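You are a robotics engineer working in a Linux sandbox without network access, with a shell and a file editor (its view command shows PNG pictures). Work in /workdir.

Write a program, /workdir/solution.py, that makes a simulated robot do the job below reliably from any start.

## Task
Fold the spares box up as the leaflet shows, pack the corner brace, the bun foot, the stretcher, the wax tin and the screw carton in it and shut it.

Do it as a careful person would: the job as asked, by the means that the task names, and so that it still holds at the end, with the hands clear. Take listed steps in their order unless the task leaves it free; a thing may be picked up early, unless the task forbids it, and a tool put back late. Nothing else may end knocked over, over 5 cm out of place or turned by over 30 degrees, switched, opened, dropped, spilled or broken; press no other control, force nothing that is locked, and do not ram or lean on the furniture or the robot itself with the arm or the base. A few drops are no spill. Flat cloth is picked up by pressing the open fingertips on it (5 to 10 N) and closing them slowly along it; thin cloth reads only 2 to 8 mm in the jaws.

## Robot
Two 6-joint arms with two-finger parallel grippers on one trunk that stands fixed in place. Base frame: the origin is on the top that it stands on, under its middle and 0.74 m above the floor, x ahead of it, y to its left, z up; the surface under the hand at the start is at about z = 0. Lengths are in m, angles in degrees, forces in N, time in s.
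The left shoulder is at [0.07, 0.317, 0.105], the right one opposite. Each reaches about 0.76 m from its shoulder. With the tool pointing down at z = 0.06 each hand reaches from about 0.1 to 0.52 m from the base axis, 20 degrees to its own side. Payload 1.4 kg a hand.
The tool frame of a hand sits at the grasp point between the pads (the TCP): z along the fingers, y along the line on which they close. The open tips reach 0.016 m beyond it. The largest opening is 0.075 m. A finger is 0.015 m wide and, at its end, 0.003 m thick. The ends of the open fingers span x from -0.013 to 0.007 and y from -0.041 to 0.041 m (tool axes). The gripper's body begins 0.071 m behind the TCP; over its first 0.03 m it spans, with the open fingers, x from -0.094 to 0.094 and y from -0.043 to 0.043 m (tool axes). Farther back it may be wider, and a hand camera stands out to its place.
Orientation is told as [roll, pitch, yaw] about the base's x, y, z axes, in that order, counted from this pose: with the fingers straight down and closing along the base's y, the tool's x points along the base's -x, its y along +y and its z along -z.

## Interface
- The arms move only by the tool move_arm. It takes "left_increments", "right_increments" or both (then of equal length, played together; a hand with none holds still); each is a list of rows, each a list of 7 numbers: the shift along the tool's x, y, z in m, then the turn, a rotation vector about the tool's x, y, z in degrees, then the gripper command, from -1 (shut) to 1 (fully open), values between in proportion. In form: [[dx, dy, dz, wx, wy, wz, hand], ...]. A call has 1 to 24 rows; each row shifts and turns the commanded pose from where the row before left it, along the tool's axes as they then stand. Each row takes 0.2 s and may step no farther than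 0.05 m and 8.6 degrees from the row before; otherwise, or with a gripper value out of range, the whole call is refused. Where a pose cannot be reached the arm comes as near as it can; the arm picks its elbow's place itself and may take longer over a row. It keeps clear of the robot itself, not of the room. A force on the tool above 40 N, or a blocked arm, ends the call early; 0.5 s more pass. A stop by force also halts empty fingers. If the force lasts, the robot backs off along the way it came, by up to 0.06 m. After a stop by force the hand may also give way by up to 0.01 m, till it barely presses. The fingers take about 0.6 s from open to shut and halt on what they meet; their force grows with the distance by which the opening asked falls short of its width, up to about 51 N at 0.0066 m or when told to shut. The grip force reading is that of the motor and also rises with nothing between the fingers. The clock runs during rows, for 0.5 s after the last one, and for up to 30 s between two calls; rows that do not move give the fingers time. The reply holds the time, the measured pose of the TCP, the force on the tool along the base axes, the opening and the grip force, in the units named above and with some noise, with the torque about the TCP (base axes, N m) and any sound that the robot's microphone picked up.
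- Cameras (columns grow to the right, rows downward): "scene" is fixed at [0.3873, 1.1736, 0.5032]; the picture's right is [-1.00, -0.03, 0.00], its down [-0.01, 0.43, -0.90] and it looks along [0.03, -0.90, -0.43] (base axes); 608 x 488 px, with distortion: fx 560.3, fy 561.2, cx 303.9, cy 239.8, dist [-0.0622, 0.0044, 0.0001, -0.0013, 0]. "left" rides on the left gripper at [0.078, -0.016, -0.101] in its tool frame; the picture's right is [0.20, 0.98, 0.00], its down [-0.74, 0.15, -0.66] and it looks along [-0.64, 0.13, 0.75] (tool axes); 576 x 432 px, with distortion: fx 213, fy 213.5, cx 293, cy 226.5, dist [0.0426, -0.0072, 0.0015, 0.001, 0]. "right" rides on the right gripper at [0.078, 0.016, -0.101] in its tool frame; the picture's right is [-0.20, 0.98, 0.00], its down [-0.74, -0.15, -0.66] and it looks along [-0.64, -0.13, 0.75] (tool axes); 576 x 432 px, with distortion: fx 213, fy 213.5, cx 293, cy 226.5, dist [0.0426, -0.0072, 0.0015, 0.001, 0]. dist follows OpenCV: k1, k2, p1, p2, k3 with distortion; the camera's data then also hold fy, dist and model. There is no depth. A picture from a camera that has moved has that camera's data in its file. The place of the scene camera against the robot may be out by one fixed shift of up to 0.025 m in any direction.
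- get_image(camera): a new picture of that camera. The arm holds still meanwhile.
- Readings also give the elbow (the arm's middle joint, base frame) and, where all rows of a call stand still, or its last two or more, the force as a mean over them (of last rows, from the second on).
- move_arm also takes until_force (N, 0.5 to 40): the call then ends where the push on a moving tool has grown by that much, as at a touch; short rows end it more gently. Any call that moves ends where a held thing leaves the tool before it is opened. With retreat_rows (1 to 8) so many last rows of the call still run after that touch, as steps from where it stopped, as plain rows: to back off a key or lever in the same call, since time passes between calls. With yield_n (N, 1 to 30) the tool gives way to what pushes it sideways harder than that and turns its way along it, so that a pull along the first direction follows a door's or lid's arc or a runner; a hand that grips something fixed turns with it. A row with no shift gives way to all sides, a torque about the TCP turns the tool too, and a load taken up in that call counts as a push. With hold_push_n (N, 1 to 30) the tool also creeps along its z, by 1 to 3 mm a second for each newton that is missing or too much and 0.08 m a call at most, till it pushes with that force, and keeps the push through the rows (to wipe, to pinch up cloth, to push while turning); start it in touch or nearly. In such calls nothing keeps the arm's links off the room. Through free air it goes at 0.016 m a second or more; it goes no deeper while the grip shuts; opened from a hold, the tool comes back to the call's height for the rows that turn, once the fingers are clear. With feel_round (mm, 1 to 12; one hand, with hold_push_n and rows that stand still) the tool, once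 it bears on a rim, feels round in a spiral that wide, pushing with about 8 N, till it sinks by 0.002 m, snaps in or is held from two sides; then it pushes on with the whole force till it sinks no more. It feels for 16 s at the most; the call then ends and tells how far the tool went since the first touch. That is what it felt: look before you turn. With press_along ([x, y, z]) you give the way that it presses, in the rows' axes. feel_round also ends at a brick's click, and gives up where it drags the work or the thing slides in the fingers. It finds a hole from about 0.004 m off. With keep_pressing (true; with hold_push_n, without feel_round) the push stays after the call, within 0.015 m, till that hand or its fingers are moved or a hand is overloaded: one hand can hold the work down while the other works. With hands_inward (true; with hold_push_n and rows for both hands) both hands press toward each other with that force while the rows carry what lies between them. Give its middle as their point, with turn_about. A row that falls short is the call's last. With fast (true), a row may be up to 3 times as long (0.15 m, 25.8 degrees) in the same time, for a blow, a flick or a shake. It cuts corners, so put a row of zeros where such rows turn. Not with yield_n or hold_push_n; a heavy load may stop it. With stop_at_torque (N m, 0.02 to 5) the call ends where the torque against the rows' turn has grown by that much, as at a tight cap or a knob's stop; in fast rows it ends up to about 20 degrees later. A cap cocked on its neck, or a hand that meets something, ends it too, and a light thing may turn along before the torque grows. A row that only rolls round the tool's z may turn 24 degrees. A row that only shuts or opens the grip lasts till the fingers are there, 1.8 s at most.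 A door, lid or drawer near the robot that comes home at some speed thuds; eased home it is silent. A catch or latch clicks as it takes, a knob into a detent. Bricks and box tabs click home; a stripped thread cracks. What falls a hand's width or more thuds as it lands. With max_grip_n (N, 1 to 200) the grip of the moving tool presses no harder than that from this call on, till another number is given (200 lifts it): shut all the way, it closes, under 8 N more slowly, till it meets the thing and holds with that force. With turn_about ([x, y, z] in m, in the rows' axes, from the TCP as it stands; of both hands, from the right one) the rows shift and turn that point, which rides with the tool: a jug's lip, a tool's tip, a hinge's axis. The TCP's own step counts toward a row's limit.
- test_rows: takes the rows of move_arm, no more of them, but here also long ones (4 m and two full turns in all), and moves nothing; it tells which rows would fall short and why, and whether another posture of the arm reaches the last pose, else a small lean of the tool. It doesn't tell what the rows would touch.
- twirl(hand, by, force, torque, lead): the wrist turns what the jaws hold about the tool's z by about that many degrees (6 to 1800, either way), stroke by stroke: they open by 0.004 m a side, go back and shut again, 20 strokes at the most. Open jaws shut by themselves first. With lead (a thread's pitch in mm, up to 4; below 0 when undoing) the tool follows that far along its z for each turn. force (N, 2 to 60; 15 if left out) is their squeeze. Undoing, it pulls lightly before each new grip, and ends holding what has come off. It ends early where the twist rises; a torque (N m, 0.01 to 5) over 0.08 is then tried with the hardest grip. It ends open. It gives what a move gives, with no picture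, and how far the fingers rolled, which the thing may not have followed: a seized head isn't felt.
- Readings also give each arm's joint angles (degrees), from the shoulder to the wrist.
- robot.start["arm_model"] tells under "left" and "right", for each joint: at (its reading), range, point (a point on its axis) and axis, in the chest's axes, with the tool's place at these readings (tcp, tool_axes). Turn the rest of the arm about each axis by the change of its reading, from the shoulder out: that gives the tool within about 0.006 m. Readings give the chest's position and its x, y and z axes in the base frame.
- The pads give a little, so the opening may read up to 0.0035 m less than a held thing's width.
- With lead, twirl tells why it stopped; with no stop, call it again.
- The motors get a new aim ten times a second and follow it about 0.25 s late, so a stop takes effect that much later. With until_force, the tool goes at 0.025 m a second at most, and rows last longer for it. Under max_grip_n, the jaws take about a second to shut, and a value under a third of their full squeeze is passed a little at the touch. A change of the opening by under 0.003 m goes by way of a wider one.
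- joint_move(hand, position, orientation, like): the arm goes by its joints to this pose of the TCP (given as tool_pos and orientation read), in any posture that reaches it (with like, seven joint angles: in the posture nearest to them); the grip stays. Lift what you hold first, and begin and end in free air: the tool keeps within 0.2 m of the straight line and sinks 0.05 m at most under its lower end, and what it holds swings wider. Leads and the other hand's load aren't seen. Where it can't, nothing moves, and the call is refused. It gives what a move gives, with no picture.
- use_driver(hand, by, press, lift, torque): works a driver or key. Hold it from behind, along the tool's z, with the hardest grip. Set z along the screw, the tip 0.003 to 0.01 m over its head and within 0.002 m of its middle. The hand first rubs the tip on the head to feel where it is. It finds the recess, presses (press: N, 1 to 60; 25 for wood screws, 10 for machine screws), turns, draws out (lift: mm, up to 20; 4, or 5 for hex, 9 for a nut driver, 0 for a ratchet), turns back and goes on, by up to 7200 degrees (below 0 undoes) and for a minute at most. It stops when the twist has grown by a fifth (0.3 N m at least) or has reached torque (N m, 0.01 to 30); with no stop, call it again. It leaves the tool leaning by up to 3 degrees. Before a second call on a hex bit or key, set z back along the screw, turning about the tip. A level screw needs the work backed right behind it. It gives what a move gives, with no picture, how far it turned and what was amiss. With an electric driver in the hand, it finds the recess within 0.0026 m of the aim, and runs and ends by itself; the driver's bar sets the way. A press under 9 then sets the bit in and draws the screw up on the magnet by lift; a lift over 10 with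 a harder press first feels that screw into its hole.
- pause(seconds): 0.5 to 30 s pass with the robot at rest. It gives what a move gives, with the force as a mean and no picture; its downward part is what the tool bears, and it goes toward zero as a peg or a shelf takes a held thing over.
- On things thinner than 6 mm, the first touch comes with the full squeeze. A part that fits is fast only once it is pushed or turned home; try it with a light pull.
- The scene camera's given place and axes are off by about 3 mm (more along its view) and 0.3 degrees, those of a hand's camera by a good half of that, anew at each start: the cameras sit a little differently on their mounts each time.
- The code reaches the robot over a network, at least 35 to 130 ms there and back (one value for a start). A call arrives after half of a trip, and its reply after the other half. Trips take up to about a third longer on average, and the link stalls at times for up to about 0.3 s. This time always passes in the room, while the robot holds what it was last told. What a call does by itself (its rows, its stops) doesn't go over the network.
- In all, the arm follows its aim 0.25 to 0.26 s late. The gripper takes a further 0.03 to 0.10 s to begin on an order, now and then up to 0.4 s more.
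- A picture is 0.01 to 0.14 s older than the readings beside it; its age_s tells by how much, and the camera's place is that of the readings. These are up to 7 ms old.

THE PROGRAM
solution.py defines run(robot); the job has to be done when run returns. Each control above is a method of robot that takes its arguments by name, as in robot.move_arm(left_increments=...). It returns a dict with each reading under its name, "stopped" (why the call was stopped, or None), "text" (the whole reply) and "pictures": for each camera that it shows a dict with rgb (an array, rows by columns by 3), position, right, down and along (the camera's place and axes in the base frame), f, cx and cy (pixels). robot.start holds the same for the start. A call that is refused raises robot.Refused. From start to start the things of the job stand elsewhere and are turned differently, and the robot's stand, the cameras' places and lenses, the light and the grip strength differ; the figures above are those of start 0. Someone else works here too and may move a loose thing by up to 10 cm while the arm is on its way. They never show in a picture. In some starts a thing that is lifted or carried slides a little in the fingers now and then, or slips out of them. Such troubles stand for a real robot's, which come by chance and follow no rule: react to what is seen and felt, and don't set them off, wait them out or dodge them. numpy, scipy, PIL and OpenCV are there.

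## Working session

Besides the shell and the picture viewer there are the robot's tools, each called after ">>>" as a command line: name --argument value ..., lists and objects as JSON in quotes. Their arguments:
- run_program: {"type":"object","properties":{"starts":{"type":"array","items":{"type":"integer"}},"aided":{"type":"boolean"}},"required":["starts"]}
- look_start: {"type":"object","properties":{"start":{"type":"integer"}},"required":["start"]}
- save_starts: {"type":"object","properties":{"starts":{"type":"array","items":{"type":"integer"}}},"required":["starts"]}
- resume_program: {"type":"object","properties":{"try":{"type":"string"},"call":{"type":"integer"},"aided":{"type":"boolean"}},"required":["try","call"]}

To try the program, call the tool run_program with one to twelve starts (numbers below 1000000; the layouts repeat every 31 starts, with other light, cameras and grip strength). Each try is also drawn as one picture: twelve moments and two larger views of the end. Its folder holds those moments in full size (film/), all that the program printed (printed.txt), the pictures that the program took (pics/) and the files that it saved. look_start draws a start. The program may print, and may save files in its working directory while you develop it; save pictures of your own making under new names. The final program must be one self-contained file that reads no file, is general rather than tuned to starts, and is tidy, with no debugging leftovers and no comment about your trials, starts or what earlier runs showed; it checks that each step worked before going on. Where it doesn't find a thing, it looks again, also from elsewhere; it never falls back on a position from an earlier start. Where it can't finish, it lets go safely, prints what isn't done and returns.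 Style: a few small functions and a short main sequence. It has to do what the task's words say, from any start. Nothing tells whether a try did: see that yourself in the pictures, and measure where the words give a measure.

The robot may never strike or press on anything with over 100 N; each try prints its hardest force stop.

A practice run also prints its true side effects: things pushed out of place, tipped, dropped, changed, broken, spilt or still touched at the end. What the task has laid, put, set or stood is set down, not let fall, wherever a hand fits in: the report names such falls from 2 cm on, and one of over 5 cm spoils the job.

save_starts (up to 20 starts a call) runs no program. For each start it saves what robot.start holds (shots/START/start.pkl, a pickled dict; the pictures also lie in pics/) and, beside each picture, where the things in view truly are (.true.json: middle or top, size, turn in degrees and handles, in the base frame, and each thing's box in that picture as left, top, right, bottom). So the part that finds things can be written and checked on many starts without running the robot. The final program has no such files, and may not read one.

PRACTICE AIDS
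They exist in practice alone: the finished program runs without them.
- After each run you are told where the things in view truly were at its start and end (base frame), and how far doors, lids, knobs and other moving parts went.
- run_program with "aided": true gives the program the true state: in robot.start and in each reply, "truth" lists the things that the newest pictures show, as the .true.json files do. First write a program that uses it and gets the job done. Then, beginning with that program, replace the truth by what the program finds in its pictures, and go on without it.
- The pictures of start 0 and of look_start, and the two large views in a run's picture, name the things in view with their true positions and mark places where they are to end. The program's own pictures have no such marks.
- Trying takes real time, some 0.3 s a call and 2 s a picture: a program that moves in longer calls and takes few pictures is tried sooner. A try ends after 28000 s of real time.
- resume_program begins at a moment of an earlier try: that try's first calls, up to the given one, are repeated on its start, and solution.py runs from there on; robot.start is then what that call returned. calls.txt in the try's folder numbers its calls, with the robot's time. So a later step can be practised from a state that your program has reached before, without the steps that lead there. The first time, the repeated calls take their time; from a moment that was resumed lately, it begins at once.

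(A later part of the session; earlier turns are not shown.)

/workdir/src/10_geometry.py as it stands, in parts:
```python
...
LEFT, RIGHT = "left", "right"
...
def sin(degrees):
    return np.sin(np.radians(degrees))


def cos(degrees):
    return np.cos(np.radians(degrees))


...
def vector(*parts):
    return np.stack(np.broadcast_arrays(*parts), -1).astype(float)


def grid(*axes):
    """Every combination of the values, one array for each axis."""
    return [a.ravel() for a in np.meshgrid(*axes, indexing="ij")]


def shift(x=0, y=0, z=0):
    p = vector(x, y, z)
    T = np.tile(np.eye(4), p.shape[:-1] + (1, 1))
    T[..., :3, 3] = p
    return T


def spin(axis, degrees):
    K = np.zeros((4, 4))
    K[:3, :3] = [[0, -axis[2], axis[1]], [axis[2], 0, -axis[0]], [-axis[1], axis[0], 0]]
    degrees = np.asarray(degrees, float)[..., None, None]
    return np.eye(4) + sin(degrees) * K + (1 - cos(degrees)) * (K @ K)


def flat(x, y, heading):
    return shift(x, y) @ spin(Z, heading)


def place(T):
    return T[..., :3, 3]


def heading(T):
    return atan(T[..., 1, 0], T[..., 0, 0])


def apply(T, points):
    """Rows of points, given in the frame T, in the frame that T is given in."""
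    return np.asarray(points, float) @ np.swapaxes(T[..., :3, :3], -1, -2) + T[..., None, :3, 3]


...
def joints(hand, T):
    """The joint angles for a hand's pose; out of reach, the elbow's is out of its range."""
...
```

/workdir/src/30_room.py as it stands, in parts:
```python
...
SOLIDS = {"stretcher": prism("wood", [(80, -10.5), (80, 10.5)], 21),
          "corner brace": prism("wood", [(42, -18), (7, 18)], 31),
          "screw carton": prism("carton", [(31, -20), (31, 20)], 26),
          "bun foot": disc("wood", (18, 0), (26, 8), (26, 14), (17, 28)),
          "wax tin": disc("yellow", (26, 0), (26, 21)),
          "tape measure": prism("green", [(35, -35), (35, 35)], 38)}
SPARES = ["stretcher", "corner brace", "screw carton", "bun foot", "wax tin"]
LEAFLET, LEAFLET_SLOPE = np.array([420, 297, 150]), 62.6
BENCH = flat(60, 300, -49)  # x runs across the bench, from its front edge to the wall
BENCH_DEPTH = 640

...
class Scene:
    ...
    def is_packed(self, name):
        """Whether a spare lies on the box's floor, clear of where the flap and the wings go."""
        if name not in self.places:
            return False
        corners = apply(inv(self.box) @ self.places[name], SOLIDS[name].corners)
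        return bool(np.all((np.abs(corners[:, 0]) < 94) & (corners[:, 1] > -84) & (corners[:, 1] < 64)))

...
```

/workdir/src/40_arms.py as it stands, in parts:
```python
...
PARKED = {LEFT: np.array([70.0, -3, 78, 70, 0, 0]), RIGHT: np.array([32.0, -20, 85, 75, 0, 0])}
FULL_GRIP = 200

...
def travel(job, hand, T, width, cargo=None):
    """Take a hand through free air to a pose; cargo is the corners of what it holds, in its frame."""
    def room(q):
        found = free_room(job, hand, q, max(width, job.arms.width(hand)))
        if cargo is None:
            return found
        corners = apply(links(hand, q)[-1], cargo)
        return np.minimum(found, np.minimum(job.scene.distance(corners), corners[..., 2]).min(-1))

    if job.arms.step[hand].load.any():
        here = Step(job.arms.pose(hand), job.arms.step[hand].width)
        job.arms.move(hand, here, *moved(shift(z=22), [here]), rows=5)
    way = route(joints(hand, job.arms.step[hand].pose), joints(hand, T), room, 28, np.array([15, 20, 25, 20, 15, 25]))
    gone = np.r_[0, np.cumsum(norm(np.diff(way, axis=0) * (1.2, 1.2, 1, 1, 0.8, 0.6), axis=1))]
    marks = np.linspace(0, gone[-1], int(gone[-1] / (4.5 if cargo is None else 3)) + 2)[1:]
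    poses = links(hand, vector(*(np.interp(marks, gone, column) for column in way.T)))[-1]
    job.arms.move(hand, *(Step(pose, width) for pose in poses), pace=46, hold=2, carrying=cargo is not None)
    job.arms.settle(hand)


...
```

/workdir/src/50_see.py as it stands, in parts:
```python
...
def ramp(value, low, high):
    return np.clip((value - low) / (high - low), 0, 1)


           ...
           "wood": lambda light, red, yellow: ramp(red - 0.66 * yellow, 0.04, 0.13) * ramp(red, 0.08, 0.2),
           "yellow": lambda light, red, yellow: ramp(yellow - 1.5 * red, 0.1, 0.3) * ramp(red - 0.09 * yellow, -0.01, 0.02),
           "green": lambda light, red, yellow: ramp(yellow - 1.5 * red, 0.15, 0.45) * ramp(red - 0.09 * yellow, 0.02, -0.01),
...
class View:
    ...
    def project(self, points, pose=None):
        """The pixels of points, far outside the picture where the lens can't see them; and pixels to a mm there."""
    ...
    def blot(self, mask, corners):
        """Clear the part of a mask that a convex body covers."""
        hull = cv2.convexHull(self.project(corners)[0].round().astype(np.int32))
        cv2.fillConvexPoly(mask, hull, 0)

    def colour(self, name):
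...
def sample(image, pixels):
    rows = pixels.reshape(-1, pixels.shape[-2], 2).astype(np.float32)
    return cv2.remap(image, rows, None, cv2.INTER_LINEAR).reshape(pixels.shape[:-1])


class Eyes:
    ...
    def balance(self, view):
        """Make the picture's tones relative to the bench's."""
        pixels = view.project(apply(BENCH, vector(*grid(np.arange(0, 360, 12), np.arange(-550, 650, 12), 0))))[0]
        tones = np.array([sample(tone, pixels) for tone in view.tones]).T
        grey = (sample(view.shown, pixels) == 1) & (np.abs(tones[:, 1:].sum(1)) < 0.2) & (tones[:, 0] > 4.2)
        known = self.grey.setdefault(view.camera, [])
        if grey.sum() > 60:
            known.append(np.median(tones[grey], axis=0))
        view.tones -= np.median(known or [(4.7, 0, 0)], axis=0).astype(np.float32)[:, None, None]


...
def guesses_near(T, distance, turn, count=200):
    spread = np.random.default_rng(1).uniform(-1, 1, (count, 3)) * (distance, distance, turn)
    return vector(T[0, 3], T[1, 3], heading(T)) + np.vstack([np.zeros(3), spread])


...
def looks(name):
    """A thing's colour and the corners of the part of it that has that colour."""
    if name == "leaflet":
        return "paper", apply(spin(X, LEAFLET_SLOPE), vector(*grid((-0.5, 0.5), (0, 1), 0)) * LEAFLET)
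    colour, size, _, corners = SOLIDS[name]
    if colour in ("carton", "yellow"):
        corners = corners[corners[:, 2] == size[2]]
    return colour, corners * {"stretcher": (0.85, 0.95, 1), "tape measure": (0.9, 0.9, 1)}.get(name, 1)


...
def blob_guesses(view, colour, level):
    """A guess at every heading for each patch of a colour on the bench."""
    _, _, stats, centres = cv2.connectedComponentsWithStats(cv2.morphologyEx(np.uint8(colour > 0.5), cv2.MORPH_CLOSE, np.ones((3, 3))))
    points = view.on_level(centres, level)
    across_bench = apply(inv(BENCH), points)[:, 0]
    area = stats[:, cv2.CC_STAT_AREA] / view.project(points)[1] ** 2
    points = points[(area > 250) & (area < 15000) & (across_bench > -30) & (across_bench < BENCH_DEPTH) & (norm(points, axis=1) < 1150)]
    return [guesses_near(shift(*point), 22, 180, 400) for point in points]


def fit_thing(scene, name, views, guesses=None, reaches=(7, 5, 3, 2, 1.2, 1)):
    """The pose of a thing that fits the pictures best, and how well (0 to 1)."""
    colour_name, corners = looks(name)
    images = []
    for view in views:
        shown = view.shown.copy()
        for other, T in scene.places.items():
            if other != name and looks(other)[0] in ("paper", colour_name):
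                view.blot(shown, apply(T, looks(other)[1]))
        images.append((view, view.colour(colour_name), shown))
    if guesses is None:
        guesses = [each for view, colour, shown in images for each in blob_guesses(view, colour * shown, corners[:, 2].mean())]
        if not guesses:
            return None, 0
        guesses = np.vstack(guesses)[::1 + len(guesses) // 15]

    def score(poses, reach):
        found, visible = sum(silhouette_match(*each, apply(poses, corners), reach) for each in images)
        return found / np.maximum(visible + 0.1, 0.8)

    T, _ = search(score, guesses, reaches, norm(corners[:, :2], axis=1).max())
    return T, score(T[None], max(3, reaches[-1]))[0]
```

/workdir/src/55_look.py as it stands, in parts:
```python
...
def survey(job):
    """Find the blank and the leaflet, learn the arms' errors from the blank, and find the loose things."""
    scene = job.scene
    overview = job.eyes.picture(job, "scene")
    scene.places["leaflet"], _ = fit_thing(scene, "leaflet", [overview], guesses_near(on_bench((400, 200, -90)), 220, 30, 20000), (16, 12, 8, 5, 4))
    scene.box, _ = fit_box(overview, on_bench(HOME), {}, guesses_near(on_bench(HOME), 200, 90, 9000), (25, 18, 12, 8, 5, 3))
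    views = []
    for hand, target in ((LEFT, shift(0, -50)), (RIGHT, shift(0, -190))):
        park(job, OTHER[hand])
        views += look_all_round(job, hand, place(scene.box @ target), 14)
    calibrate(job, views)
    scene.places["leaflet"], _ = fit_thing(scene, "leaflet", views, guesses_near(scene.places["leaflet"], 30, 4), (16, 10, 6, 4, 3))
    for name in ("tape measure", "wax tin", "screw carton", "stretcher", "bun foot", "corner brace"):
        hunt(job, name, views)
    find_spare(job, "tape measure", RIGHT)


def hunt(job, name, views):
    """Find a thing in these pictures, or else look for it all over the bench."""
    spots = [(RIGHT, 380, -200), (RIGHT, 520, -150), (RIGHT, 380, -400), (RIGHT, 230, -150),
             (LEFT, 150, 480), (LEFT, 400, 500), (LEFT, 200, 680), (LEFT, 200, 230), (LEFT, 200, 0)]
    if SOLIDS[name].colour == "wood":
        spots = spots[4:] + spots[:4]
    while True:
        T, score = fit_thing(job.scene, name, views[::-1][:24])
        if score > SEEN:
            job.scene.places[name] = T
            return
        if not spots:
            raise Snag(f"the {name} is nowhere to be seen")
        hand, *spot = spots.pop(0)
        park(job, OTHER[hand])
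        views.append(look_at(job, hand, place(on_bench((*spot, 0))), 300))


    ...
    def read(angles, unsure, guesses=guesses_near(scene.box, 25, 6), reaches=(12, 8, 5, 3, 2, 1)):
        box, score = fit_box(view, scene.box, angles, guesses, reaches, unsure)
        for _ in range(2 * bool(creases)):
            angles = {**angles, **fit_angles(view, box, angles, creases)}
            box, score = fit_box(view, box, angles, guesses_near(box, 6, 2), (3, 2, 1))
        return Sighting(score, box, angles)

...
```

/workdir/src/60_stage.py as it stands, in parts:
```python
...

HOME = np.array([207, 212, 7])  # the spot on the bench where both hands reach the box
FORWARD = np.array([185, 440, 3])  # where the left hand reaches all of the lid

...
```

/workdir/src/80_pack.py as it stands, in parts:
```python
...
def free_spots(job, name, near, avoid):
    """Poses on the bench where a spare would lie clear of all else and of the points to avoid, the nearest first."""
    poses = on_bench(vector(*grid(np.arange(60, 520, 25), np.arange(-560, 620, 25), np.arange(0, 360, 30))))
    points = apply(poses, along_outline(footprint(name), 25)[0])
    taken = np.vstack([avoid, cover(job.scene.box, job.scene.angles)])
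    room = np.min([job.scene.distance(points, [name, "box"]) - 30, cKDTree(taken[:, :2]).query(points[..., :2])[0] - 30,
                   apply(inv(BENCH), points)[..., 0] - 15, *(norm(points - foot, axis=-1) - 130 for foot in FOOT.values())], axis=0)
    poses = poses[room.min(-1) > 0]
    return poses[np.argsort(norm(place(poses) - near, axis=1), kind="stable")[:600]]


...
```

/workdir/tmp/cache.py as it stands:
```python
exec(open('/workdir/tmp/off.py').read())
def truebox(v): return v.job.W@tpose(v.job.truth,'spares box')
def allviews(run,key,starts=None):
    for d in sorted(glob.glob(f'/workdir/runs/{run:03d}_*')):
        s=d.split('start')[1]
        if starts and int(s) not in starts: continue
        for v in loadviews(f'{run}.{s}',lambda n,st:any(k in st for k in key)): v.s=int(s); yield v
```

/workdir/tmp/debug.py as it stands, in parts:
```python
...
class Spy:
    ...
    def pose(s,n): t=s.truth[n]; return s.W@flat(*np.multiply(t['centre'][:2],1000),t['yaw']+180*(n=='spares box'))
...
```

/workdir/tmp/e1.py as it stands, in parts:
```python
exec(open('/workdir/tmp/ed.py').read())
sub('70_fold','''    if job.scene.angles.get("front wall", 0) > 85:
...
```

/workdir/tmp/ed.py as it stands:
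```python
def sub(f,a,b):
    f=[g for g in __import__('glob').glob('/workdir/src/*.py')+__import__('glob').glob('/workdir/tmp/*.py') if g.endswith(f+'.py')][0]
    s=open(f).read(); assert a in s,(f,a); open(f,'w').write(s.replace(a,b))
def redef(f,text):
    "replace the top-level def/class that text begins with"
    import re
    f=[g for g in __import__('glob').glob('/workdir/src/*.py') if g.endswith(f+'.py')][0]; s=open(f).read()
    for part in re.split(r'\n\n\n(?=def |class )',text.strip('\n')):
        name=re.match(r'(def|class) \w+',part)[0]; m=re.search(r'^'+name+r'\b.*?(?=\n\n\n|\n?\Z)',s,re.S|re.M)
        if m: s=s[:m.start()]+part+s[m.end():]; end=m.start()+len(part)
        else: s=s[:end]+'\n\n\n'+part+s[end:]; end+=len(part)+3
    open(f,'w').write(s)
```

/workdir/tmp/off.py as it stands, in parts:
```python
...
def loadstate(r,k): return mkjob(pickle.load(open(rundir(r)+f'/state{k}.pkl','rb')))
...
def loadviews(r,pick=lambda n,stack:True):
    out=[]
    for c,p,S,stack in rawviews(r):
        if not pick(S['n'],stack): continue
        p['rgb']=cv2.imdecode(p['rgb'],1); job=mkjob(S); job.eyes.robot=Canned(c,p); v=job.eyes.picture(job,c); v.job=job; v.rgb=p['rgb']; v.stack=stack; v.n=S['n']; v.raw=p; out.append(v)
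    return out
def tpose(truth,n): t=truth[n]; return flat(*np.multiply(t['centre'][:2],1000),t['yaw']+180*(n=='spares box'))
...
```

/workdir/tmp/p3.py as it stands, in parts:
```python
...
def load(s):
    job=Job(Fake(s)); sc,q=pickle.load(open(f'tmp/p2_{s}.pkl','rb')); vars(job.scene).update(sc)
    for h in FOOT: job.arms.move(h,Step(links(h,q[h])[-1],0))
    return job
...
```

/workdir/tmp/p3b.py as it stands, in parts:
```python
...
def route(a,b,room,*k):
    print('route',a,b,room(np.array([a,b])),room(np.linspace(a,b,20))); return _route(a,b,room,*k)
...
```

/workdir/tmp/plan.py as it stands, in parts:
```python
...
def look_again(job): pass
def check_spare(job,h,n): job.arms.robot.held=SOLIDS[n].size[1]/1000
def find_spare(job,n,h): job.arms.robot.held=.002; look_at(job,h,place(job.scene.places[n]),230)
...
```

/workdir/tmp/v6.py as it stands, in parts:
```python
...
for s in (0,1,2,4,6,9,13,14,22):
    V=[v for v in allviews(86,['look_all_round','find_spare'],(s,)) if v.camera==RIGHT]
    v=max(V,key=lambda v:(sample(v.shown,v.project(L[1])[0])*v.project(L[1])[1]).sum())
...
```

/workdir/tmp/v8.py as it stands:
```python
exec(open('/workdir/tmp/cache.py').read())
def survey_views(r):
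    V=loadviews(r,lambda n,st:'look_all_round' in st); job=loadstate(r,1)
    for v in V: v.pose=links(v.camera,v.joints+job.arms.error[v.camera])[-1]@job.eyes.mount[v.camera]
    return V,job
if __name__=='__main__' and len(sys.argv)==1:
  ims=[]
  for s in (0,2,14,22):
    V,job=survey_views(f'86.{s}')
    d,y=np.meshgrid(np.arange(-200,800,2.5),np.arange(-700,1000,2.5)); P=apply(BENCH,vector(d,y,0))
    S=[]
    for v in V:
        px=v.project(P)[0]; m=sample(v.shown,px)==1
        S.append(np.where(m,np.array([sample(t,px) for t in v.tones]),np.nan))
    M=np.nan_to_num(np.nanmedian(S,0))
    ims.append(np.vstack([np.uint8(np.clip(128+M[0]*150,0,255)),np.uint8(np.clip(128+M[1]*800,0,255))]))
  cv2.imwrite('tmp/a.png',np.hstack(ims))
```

View /workdir/tmp/a.png

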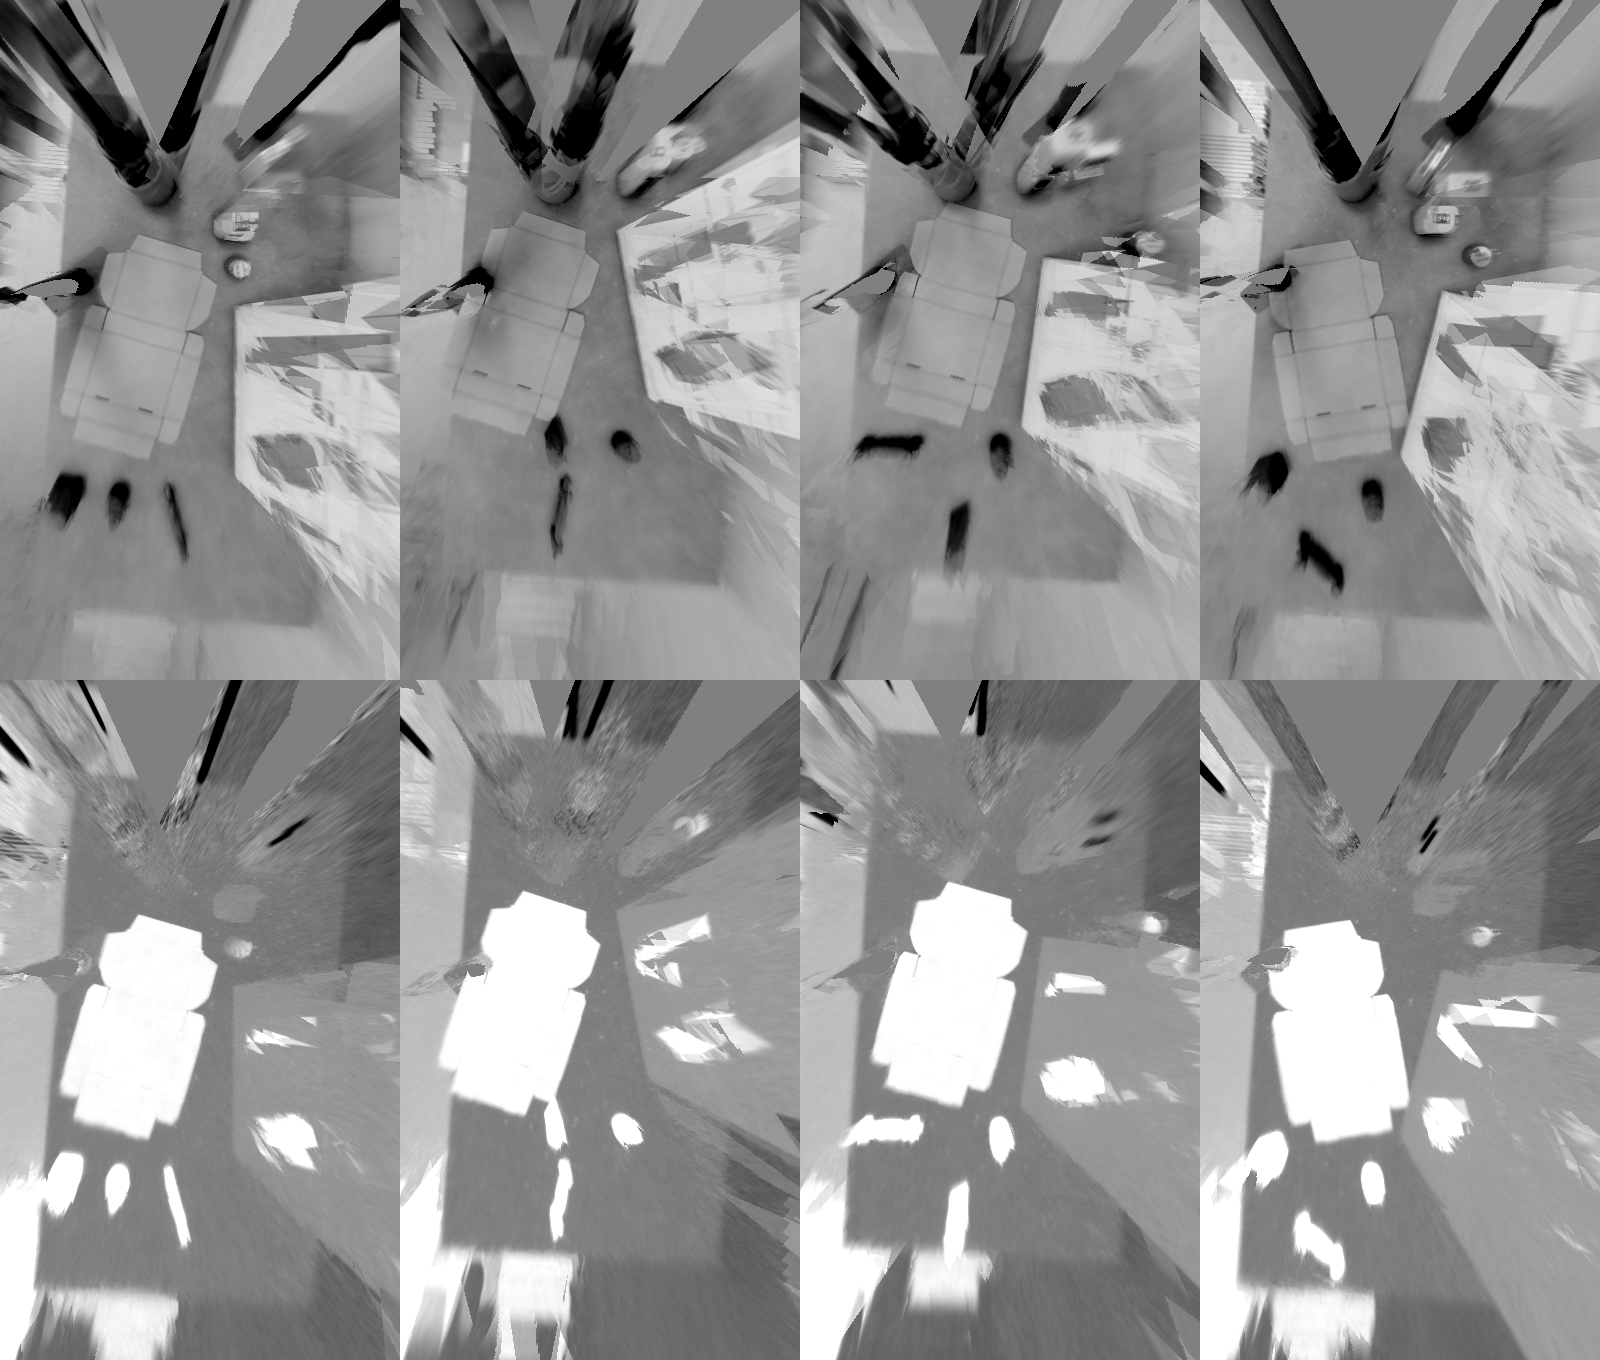

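```bash
cd /workdir; cat > tmp/v9.py <<'E'
import sys; sys.argv=['',1]
exec(open('/workdir/tmp/v8.py').read())
B=flat(60,300,-45)
y=np.arange(-450,700,10)
for s in (0,1,2,4,6,9,10,13,14,22,24):
    V,job=survey_views(f'86.{s}')
    d,a=grid(np.arange(-80,-20,1.),np.arange(-3,3.1,.2))
    P=apply(B@flat(d,0,a),vector(0,y,0)); sc=0
    for v in V:
        A,Bq=(v.project(P+B[:3,0]*k)[0] for k in(-4,4)); m=sample(v.shown,A)*sample(v.shown,Bq)
        sc=sc+(np.clip(sample(v.tones[1],A)-sample(v.tones[1],Bq),-.04,.04)*m).sum(1)
    k=sc.argmax(); print(s,'front',d[k],a[k].round(1),end=' ')
    V=loadviews(f'86.{s}',lambda n,st:n>65)
    D,h=grid(np.arange(630,760,2.),np.arange(150,450,2.)); P=apply(B@shift(D,0,h),vector(0,np.arange(-500,1200,25),0)); sc=0
    for v in V:
        A,Bq=(v.project(P+Z*k)[0] for k in(5,-5)); m=sample(v.shown,A)*sample(v.shown,Bq)
        sc=sc+(np.clip(sample(v.tones[1],A)-sample(v.tones[1],Bq),-.06,.06)*m).sum(1)
    k=sc.argmax(); print('wall',D[k],h[k],sc[k].round(1))
E
python3 tmp/v9.py
```

```text
0 front -49.0 0.8 wall 650.0 356.0 1.6
1 front -59.0 0.2 wall 652.0 360.0 5.2
2 front -49.0 0.2 wall 742.0 208.0 0.9
4 front -51.0 0.4 wall 646.0 352.0 2.7
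6 front -45.0 -0.6 wall 638.0 334.0 1.5
9 front -43.0 0.4 wall 674.0 362.0 2.5
10 front -52.0 0.2 wall 632.0 350.0 2.9
13 front -51.0 -0.2 wall 756.0 172.0 1.9
14 front -47.0 -0.4 wall 658.0 354.0 5.2
22 front -52.0 0.2 wall 648.0 356.0 3.3
24 front -53.0 0.2 wall 646.0 212.0 1.1
```

```bash
cd /workdir; python3 - <<'E'
exec(open('tmp/ed.py').read())
sub('room','BENCH = flat(60, 300, -49)  #','BENCH = flat(60, 300, -45) @ shift(-50)  #')
sub('room','BENCH_DEPTH = 640','BENCH_DEPTH = 696')
sub('stage','[207, 212, 7]','[271, 197, 3]'); sub('stage','[185, 440, 3]','[265, 426, -1]')
sub('see','np.arange(0, 360, 12), np.arange(-550, 650, 12)','np.arange(30, 400, 12), np.arange(-440, 700, 12)')
sub('see','(across_bench > -30) & (across_bench < BENCH_DEPTH)','(across_bench > 0) & (across_bench < BENCH_DEPTH + 10)')
sub('pack','np.arange(60, 520, 25), np.arange(-560, 620, 25)','np.arange(100, 570, 25), np.arange(-380, 620, 25)')
sub('pack','points)[..., 0] - 15,','points)[..., 0] - 50,')
sub('look','(400, 200, -90)','(460, 170, -93)')
sub('look','''[(RIGHT, 380, -200), (RIGHT, 520, -150), (RIGHT, 380, -400), (RIGHT, 230, -150),
             (LEFT, 150, 480), (LEFT, 400, 500), (LEFT, 200, 680), (LEFT, 200, 230), (LEFT, 200, 0)]''','''[(RIGHT, 420, -220), (RIGHT, 560, -180), (RIGHT, 580, -340), (RIGHT, 270, -160),
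             (LEFT, 220, 470), (LEFT, 480, 470), (LEFT, 290, 660), (LEFT, 260, 220), (LEFT, 250, 0)]''')
sub('arms','''    way = route(joints(hand, job.arms.step[hand].pose), joints(hand, T), room, 28, np.array([15, 20, 25, 20, 15, 25]))
''','''    start, goal = joints(hand, job.arms.step[hand].pose), joints(hand, T)
    try:
        way = route(start, goal, room, 28, DETOUR)
    except Snag:
        way = np.vstack([route(start, PARKED[hand], room, 28, DETOUR), route(PARKED[hand], goal, room, 28, DETOUR)])
''')
sub('arms','FULL_GRIP = 200','DETOUR = np.array([15, 20, 25, 20, 15, 25])\nFULL_GRIP = 200')
E
grep -n "BENCH\|on_bench" src/*.py | cut -c1-170
python3 - <<'E'
exec(open('/workdir/tmp/off.py').read())
LAY=pickle.load(open('/workdir/tmp/layouts.pkl','rb'))
print({s:[n for n in SOLIDS if n not in LAY[s]] for s in LAY if any(n not in LAY[s] for n in SOLIDS)})
j=loadstate('86.2',1); print(j.truth['wax tin']); LAY[2]['wax tin']=j.truth['wax tin']; pickle.dump(LAY,open('/workdir/tmp/layouts.pkl','wb'))
E
(OMP_NUM_THREADS=1 python3 tmp/plan.py '[2,25,3,28]' > tmp/p0.txt 2>&1 &) ; OMP_NUM_THREADS=1 timeout 570 python3 tmp/plan.py '[14,8,7,30]' > tmp/p1.txt 2>&1; sleep 10; cat tmp/p0.txt tmp/p1.txt | sed 's/|[0-9]* //g'
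```

```text
src/30_room.py:25:BENCH = flat(60, 300, -45) @ shift(-50)  # x runs across the bench, from its front edge to the wall
src/30_room.py:26:BENCH_DEPTH = 696
src/30_room.py:114:        return np.min(found + [to_mast(points), BENCH_DEPTH - (points - place(BENCH)) @ BENCH[:3, 0]], axis=0)
src/50_see.py:96:        pixels = view.project(apply(BENCH, vector(*grid(np.arange(30, 400, 12), np.arange(-440, 700, 12), 0))))[0]
src/50_see.py:305:    across_bench = apply(inv(BENCH), points)[:, 0]
src/50_see.py:307:    points = points[(area > 250) & (area < 15000) & (across_bench > 0) & (across_bench < BENCH_DEPTH + 10) & (norm(points, axis=1) < 1150)]
src/55_look.py:51:    scene.places["leaflet"], _ = fit_thing(scene, "leaflet", [overview], guesses_near(on_bench((460, 170, -93)), 220, 30, 20000), (16, 12, 8, 5, 4))
src/55_look.py:52:    scene.box, _ = fit_box(overview, on_bench(HOME), {}, guesses_near(on_bench(HOME), 200, 90, 9000), (25, 18, 12, 8, 5, 3))
src/55_look.py:79:        views.append(look_at(job, hand, place(on_bench((*spot, 0))), 300))
src/60_stage.py:13:def on_bench(spots):
src/60_stage.py:14:    return BENCH @ flat(*np.moveaxis(np.asarray(spots, float), -1, 0))
src/60_stage.py:18:    T = inv(BENCH) @ T
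src/60_stage.py:24:    out = place(step.pose) - place(inv(on_bench(HOME)) @ shift(*FOOT[hand]))
src/60_stage.py:91:    return spots[box_room(scene, on_bench(spots)) > 14]
src/60_stage.py:98:        boxes = on_bench(spots[len(room):len(room) + 40])
src/60_stage.py:131:    way = route(start, spot, lambda spots: box_room(scene, on_bench(spots)), 14, np.array([25, 50, 8]))
src/60_stage.py:132:    boxes = on_bench(way[2::3])
src/60_stage.py:156:        if rows_needed(job.scene.box, on_bench(spot), 12, 3) > 1:
src/80_pack.py:115:    poses = on_bench(vector(*grid(np.arange(100, 570, 25), np.arange(-380, 620, 25), np.arange(0, 360, 30))))
src/80_pack.py:119:                   apply(inv(BENCH), points)[..., 0] - 50, *(norm(points - foot, axis=-1) - 130 for foot in FOOT.values())], axis=0)
src/80_pack.py:136:    spots = free_spots(job, name, 0.85 * here + 0.15 * FOOT[hand], np.vstack([avoid, cover(on_bench(HOME), {})]))
{2: ['wax tin'], 26: ['stretcher']}
{'name': 'wax tin', 'centre': [0.153, -0.245, 0.011], 'size': [0.052, 0.052, 0.021], 'yaw': 118.0, 'tilt': 0, 'foot_top_z': [0.0, 0.021]}
2 [141. 165.  14.] bra:l CARRY[265. 202.   1.] str:l bra:l car:r(skew0 lean-12) foo:l tin:r tin:l CARRY[265. 426.  -1.] CARRY[271. 197.   3.] CARRY[265. 224.   5.]  [378c 770s cpu74]
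25 [165. 246.  40.] car:r CARRY[267. 199.   2.] str:l bra:l(skew0 lean12) car:r(skew0 lean-12) foo:l tin:r CARRY[265. 426.  -1.] CARRY[271. 197.   3.] CARRY[271. 215.   4.]  [357c 715s cpu33]
3 [215. 140. -13.] CARRY[271. 197.   3.] foo:l str:l(skew0 lean12) bra:l car:r car:l foo:l tin:r CARRY[265. 426.  -1.] CARRY[271. 197.   3.]  [362c 720s cpu33]
14 [218. 143.  12.] str:l foo:l CARRY[271. 197.   3.] str:l bra:l bra:l car:r car:l foo:l tin:r CARRY[265. 426.  -1.] CARRY[271. 197.   3.]  [389c 767s cpu40]
8 [212. 194. -25.] CARRY[267. 199.   2.] str:l(skew0 lean-12) bra:l(skew0 lean12) car:r car:l foo:l tin:r CARRY[265. 426.  -1.] CARRY[271. 197.   3.] CARRY[271. 215.   4.]  [353c 707s cpu36]
7 [248. 102.   2.] bra:l foo:l CARRY[271. 197.   3.] str:l bra:l car:r(skew0 lean-12) foo:l tin:r CARRY[265. 426.  -1.] CARRY[271. 197.   3.]  [363c 730s cpu32]
30 [157. 198. -33.] bra:l CARRY[267. 199.   2.] str:l(skew0 lean34) str:l bra:l(skew0 lean12) car:r car:l foo:l tin:r CARRY[265. 426.  -1.] CARRY[271. 197.   3.] CARRY[271. 215.   4.]  [382c 751s cpu41]
```

```bash
cd /workdir; cat > tmp/i1.py <<'E'
exec(open('/workdir/tmp/cache.py').read())
def which(v):
    P=v.job.scene.places
    if 'check_spare' in v.stack: t=place(v.job.arms.pose(v.camera)@shift(z=62)); return min(SPARES,key=lambda n:norm(place(P[n])-t))
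    t=place(v.job.arms.pose(v.camera)@shift(*place(v.job.eyes.mount[v.camera]))@spin(Y,-17)@shift(z=200)); return min(SOLIDS,key=lambda n:norm(place(P[n])-t))
def err(v,name,T):
    G=v.job.W@tpose(v.job.truth,name); e=inv(G)@T; m=360 if 'brace' in name else 180; a=0 if SOLIDS[name].rounding else (heading(e)+m/2)%m-m/2
    return vector(e[0,3],e[1,3],a)
def itemviews(run,starts=None):
    for v in allviews(run,['find_spare','check_spare'],starts):
        if 'hunt' in v.stack: continue
        v.name=which(v)
        if v.name in SPARES and v.name in v.job.fresh:
            v.z=v.job.truth[v.name]['foot_top_z'][0]*1000; v.G=shift(z=v.z)@v.job.W@tpose(v.job.truth,v.name); v.check='check_spare' in v.stack; yield v
def crop(v,Ts,txt,im=None):
    px=v.project(apply(v.G,SOLIDS[v.name].corners))[0]; c=(px.min(0)+px.max(0))/2; r=np.ptp(px,axis=0).max()/2+14; k=100/r
    M=np.array([[k,0,100-k*c[0]],[0,k,100-k*c[1]]]); im=cv2.warpAffine(v.rgb[...,::-1].copy() if im is None else im,M,(200,200))
    for T,col in zip(Ts,[(0,255,0),(0,0,255)]):
        h=cv2.convexHull(np.int32(((v.project(apply(T,looks(v.name)[1]))[0]-c)*k+100)*16)); cv2.polylines(im,[h],True,col,1,cv2.LINE_AA,4)
    cv2.putText(im,txt,(2,12),0,.42,(255,255,0),1); return im
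if sys.argv[0].endswith('i1.py'):
  R={}; ims=[]
  for v in itemviews(int(sys.argv[1])):
    n=v.name; sc=v.job.scene; b=sc.places[n]
    if norm(err(v,n,b)[:2])>(8 if v.check else 25): print('moved',v.s,v.n,n,v.check,err(v,n,b).round()); continue
    T,s=fit_thing(sc,n,[v],guesses_near(b,8,8),(4,2,1.2,1)) if v.check else fit_thing(sc,n,[v],guesses_near(b,25,180,1500))
    e=err(v,n,T); key=(n,'check' if v.check else 'box' if sc.is_packed(n) else 'find',v.z>1.5); R.setdefault(key,[]).append([*e,s])
    if norm(e[:2])>4 or abs(e[2])>5 or s<.5: ims.append(crop(v,[v.G,T],f'{v.s}.{v.n} {key[1]} {s:.2f} e{norm(e[:2]):.0f} {e[2]:.0f}'))
  for k in sorted(R): a=np.array(R[k]); print(k,len(a),'med',np.median(np.abs(a),0),'max',np.abs(a[:,:3]).max(0).round(1),'smin %.2f'%a[:,3].min())
  print(len(ims)); ims=ims[:48]; ims+=[ims[0]*0]*(-len(ims)%8); cv2.imwrite('tmp/a.png',np.vstack([np.hstack(ims[i:i+8]) for i in range(0,len(ims),8)]))
E
python3 tmp/i1.py 86
```

```text
moved 1 293 stretcher True [78. 13.  2.]
moved 1 304 stretcher False [79. -2. -2.]
moved 10 372 screw carton False [-33.  18.   5.]
moved 10 375 screw carton True [ 60. -49.  -1.]
moved 10 388 screw carton False [ 60. -49.  -1.]
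moved 9 333 screw carton True [39. 29.  4.]
moved 9 346 screw carton False [42. 22.  1.]
('bun foot', 'box', True) 7 med [0.9  0.24 0.   0.79] max [1.7 0.5 0. ] smin 0.78
('bun foot', 'check', False) 8 med [1.22 1.09 0.   0.86] max [3.  2.3 0. ] smin 0.78
('bun foot', 'find', False) 9 med [0.56 1.33 0.   0.87] max [1.9 3.2 0. ] smin 0.83
('corner brace', 'box', True) 8 med [0.66 1.3  0.32 0.76] max [3.  2.2 2.6] smin 0.65
('corner brace', 'check', False) 12 med [1.6  1.   0.45 0.9 ] max [5.6 4.5 1.5] smin 0.88
('corner brace', 'find', False) 16 med [1.07 1.67 0.3  0.9 ] max [4.  2.9 0.8] smin 0.86
('screw carton', 'box', True) 7 med [1.09 0.21 0.13 0.88] max [3.9 1.5 0.5] smin 0.85
('screw carton', 'check', False) 12 med [1.63 0.8  0.35 0.86] max [3.2 5.1 1.5] smin 0.48
('screw carton', 'check', True) 5 med [2.95 0.4  0.61 0.65] max [4.9 0.9 0.7] smin 0.63
('screw carton', 'find', False) 11 med [1.22 0.57 0.42 0.91] max [2.  5.5 0.6] smin 0.67
('screw carton', 'find', True) 10 med [0.89 0.81 0.35 0.9 ] max [2.6 2.  0.9] smin 0.51
('stretcher', 'box', True) 8 med [2.89 1.1  1.35 0.78] max [5.1 2.2 2.1] smin 0.72
('stretcher', 'check', False) 13 med [1.23 0.28 0.52 0.78] max [5.8 5.8 4.4] smin 0.00
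('stretcher', 'find', False) 18 med [2.74 2.49 0.64 0.64] max [13.1  9.1  4.9] smin 0.43
('wax tin', 'box', True) 7 med [3.38 2.83 0.   0.59] max [16. 16.  0.] smin 0.19
('wax tin', 'check', False) 8 med [3.98 1.79 0.   0.82] max [7.1 4.7 0. ] smin 0.48
('wax tin', 'check', True) 2 med [4.86 0.76 0.   0.8 ] max [5.2 0.9 0. ] smin 0.79
('wax tin', 'find', False) 9 med [2.43 2.25 0.   0.56] max [ 5.1 17.2  0. ] smin 0.15
('wax tin', 'find', True) 4 med [1.98 1.73 0.   0.68] max [3.2 2.1 0. ] smin 0.61
42
```

View /workdir/tmp/a.png

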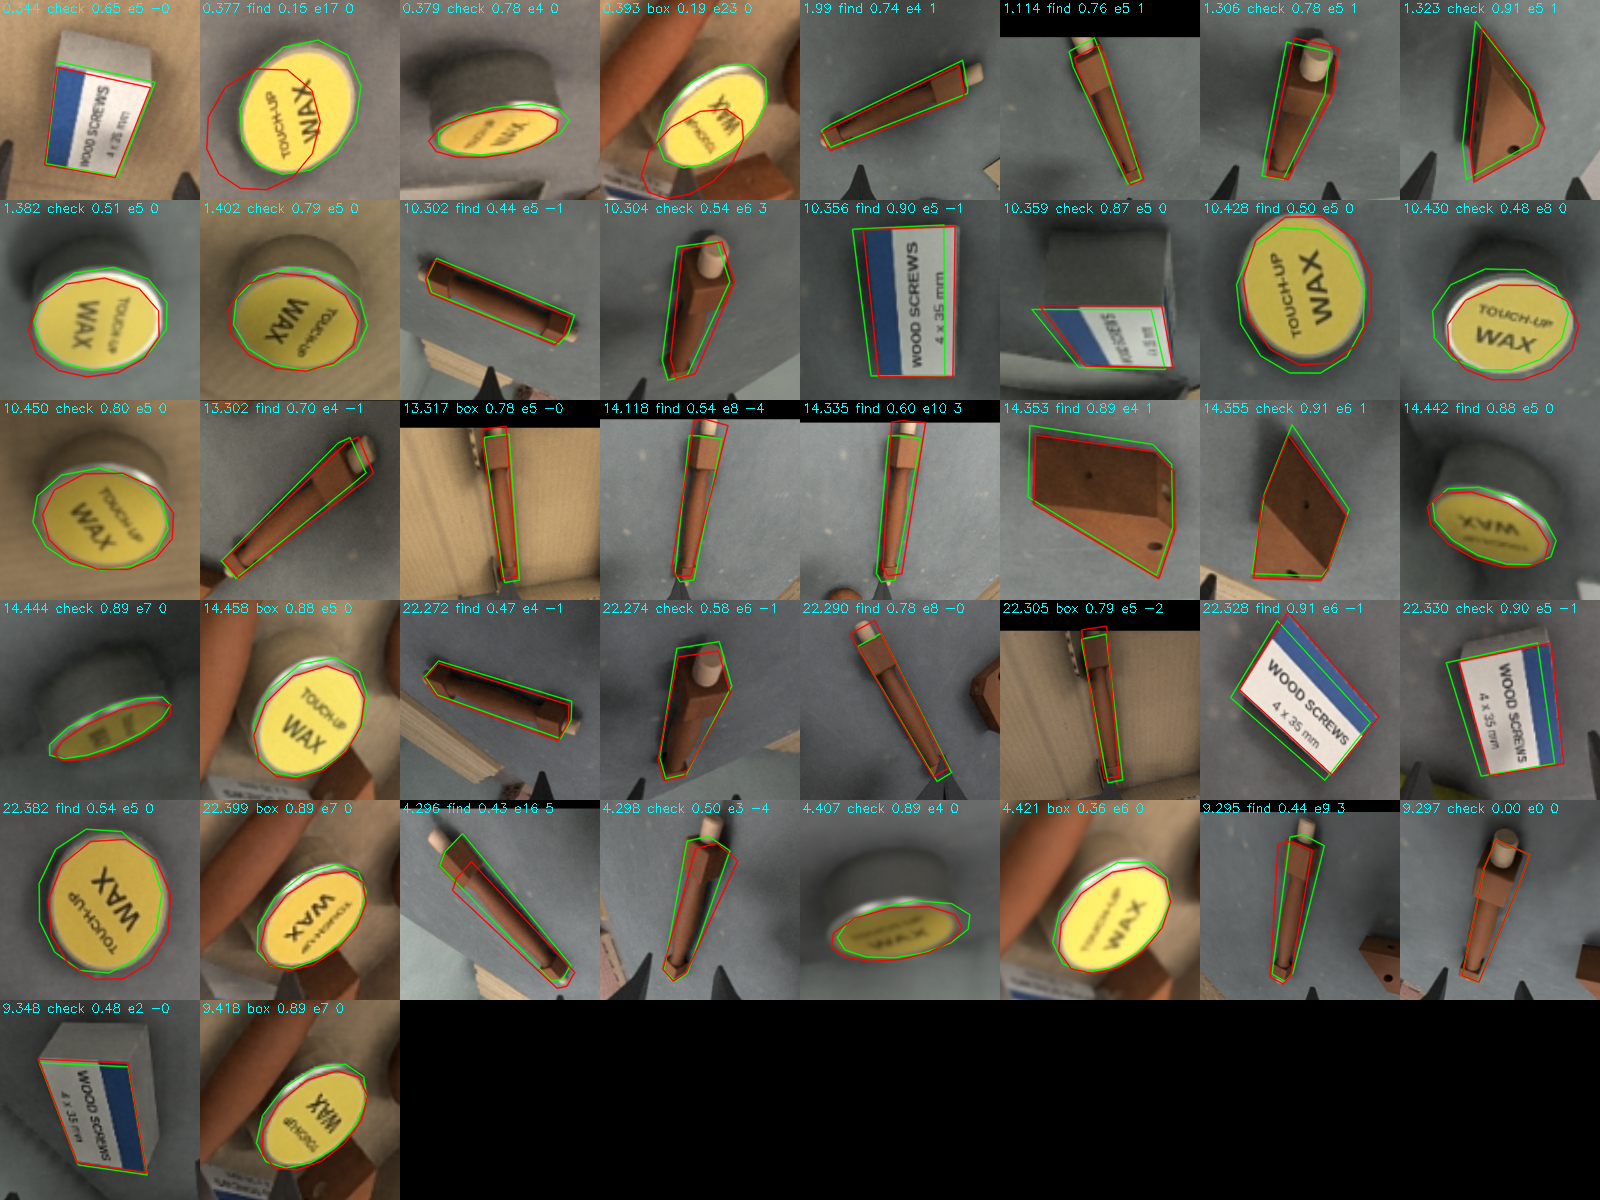

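```bash
cd /workdir; python3 - <<'E'
exec(open('tmp/ed.py').read())
sub('see','ramp(yellow - 1.5 * red, 0.1, 0.3) * ramp(red - 0.09 * yellow, -0.01, 0.02),','ramp(yellow - 1.5 * red, 0.1, 0.3),')
sub('see','''        hull = cv2.convexHull(self.project(corners)[0].round().astype(np.int32))
        cv2.fillConvexPoly(mask, hull, 0)
''','''        points = np.linspace(corners[:, None], corners, 9).reshape(-1, 3)
        points = points[(points - place(self.pose)) @ self.pose[:3, 2] > -30]
        if len(points):
            cv2.fillConvexPoly(mask, cv2.convexHull(self.project(points)[0].round().astype(np.int32)), 0)
''')
sub('see','''    if colour in ("carton", "yellow"):
        corners = corners[corners[:, 2] == size[2]]
    return colour, corners * {"stretcher": (0.85, 0.95, 1), "tape measure": (0.9, 0.9, 1)}.get(name, 1)
''','''    if name == "stretcher":
        x, angle = grid((-66, 66), np.arange(0, 360, 45))
        return colour, vector(x, 8.5 * cos(angle), size[2] / 2 + 8.5 * sin(angle))
    if colour in ("carton", "yellow"):
        corners = corners[corners[:, 2] == size[2]]
    return colour, corners * ((0.88, 0.88, 1) if colour in ("yellow", "green") else 1)
''')
sub('see','in ("paper", colour_name)','in ("paper", "green", colour_name)')
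sub('see','''    colour_name, corners = looks(name)
    images = []
''','''    colour_name, corners = looks(name)
    level = shift(z=scene.places[name][2, 3] if name in scene.places and guesses is not None else 0)
    images = []
''')
sub('see','apply(poses, corners), reach)','apply(level @ poses, corners), reach)')
sub('see','    return T, score(T[None]','    return level @ T, score(T[None]')
E
python3 tmp/i1.py 86
```

```text
moved 1 293 stretcher True [78. 13.  2.]
moved 1 304 stretcher False [79. -2. -2.]
moved 10 372 screw carton False [-33.  18.   5.]
moved 10 375 screw carton True [ 60. -49.  -1.]
moved 10 388 screw carton False [ 60. -49.  -1.]
moved 9 333 screw carton True [39. 29.  4.]
moved 9 346 screw carton False [42. 22.  1.]
('bun foot', 'box', True) 7 med [1.15 0.34 0.   0.86] max [1.5 1.3 0. ] smin 0.84
('bun foot', 'check', False) 8 med [1.22 1.09 0.   0.86] max [3.  2.3 0. ] smin 0.78
('bun foot', 'find', False) 9 med [0.56 1.33 0.   0.87] max [1.9 3.2 0. ] smin 0.83
('corner brace', 'box', True) 8 med [0.92 0.86 0.47 0.86] max [2.4 2.  1.4] smin 0.77
('corner brace', 'check', False) 12 med [1.6  1.   0.45 0.9 ] max [5.6 4.5 1.5] smin 0.88
('corner brace', 'find', False) 16 med [1.07 1.67 0.3  0.9 ] max [4.  2.9 0.8] smin 0.86
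('screw carton', 'box', True) 7 med [0.73 0.36 0.19 0.89] max [1.5 1.8 0.6] smin 0.80
('screw carton', 'check', False) 12 med [1.63 0.8  0.35 0.86] max [3.2 5.1 1.5] smin 0.48
('screw carton', 'check', True) 5 med [2.95 0.4  0.61 0.65] max [4.9 0.9 0.7] smin 0.63
('screw carton', 'find', False) 11 med [1.22 0.7  0.42 0.91] max [1.9 5.5 0.6] smin 0.67
('screw carton', 'find', True) 10 med [1.44 0.83 0.37 0.9 ] max [4.  2.  0.8] smin 0.65
('stretcher', 'box', True) 8 med [9.96 1.4  1.18 0.76] max [29.6  2.5  2.5] smin 0.73
('stretcher', 'check', False) 13 med [8.43 1.33 1.29 0.58] max [11.9  2.6  4. ] smin 0.40
('stretcher', 'find', False) 18 med [13.54  1.06  0.49  0.69] max [30.1  6.5  4.4] smin 0.41
('wax tin', 'box', True) 7 med [0.95 0.37 0.   0.89] max [1.1 1.4 0. ] smin 0.87
('wax tin', 'check', False) 8 med [1.7  1.33 0.   0.91] max [4.8 1.8 0. ] smin 0.87
('wax tin', 'check', True) 2 med [2.4  1.25 0.   0.89] max [2.7 1.7 0. ] smin 0.89
('wax tin', 'find', False) 9 med [1.49 1.33 0.   0.91] max [5.3 2.7 0. ] smin 0.82
('wax tin', 'find', True) 4 med [0.57 2.55 0.   0.9 ] max [1.6 2.9 0. ] smin 0.88
53
```

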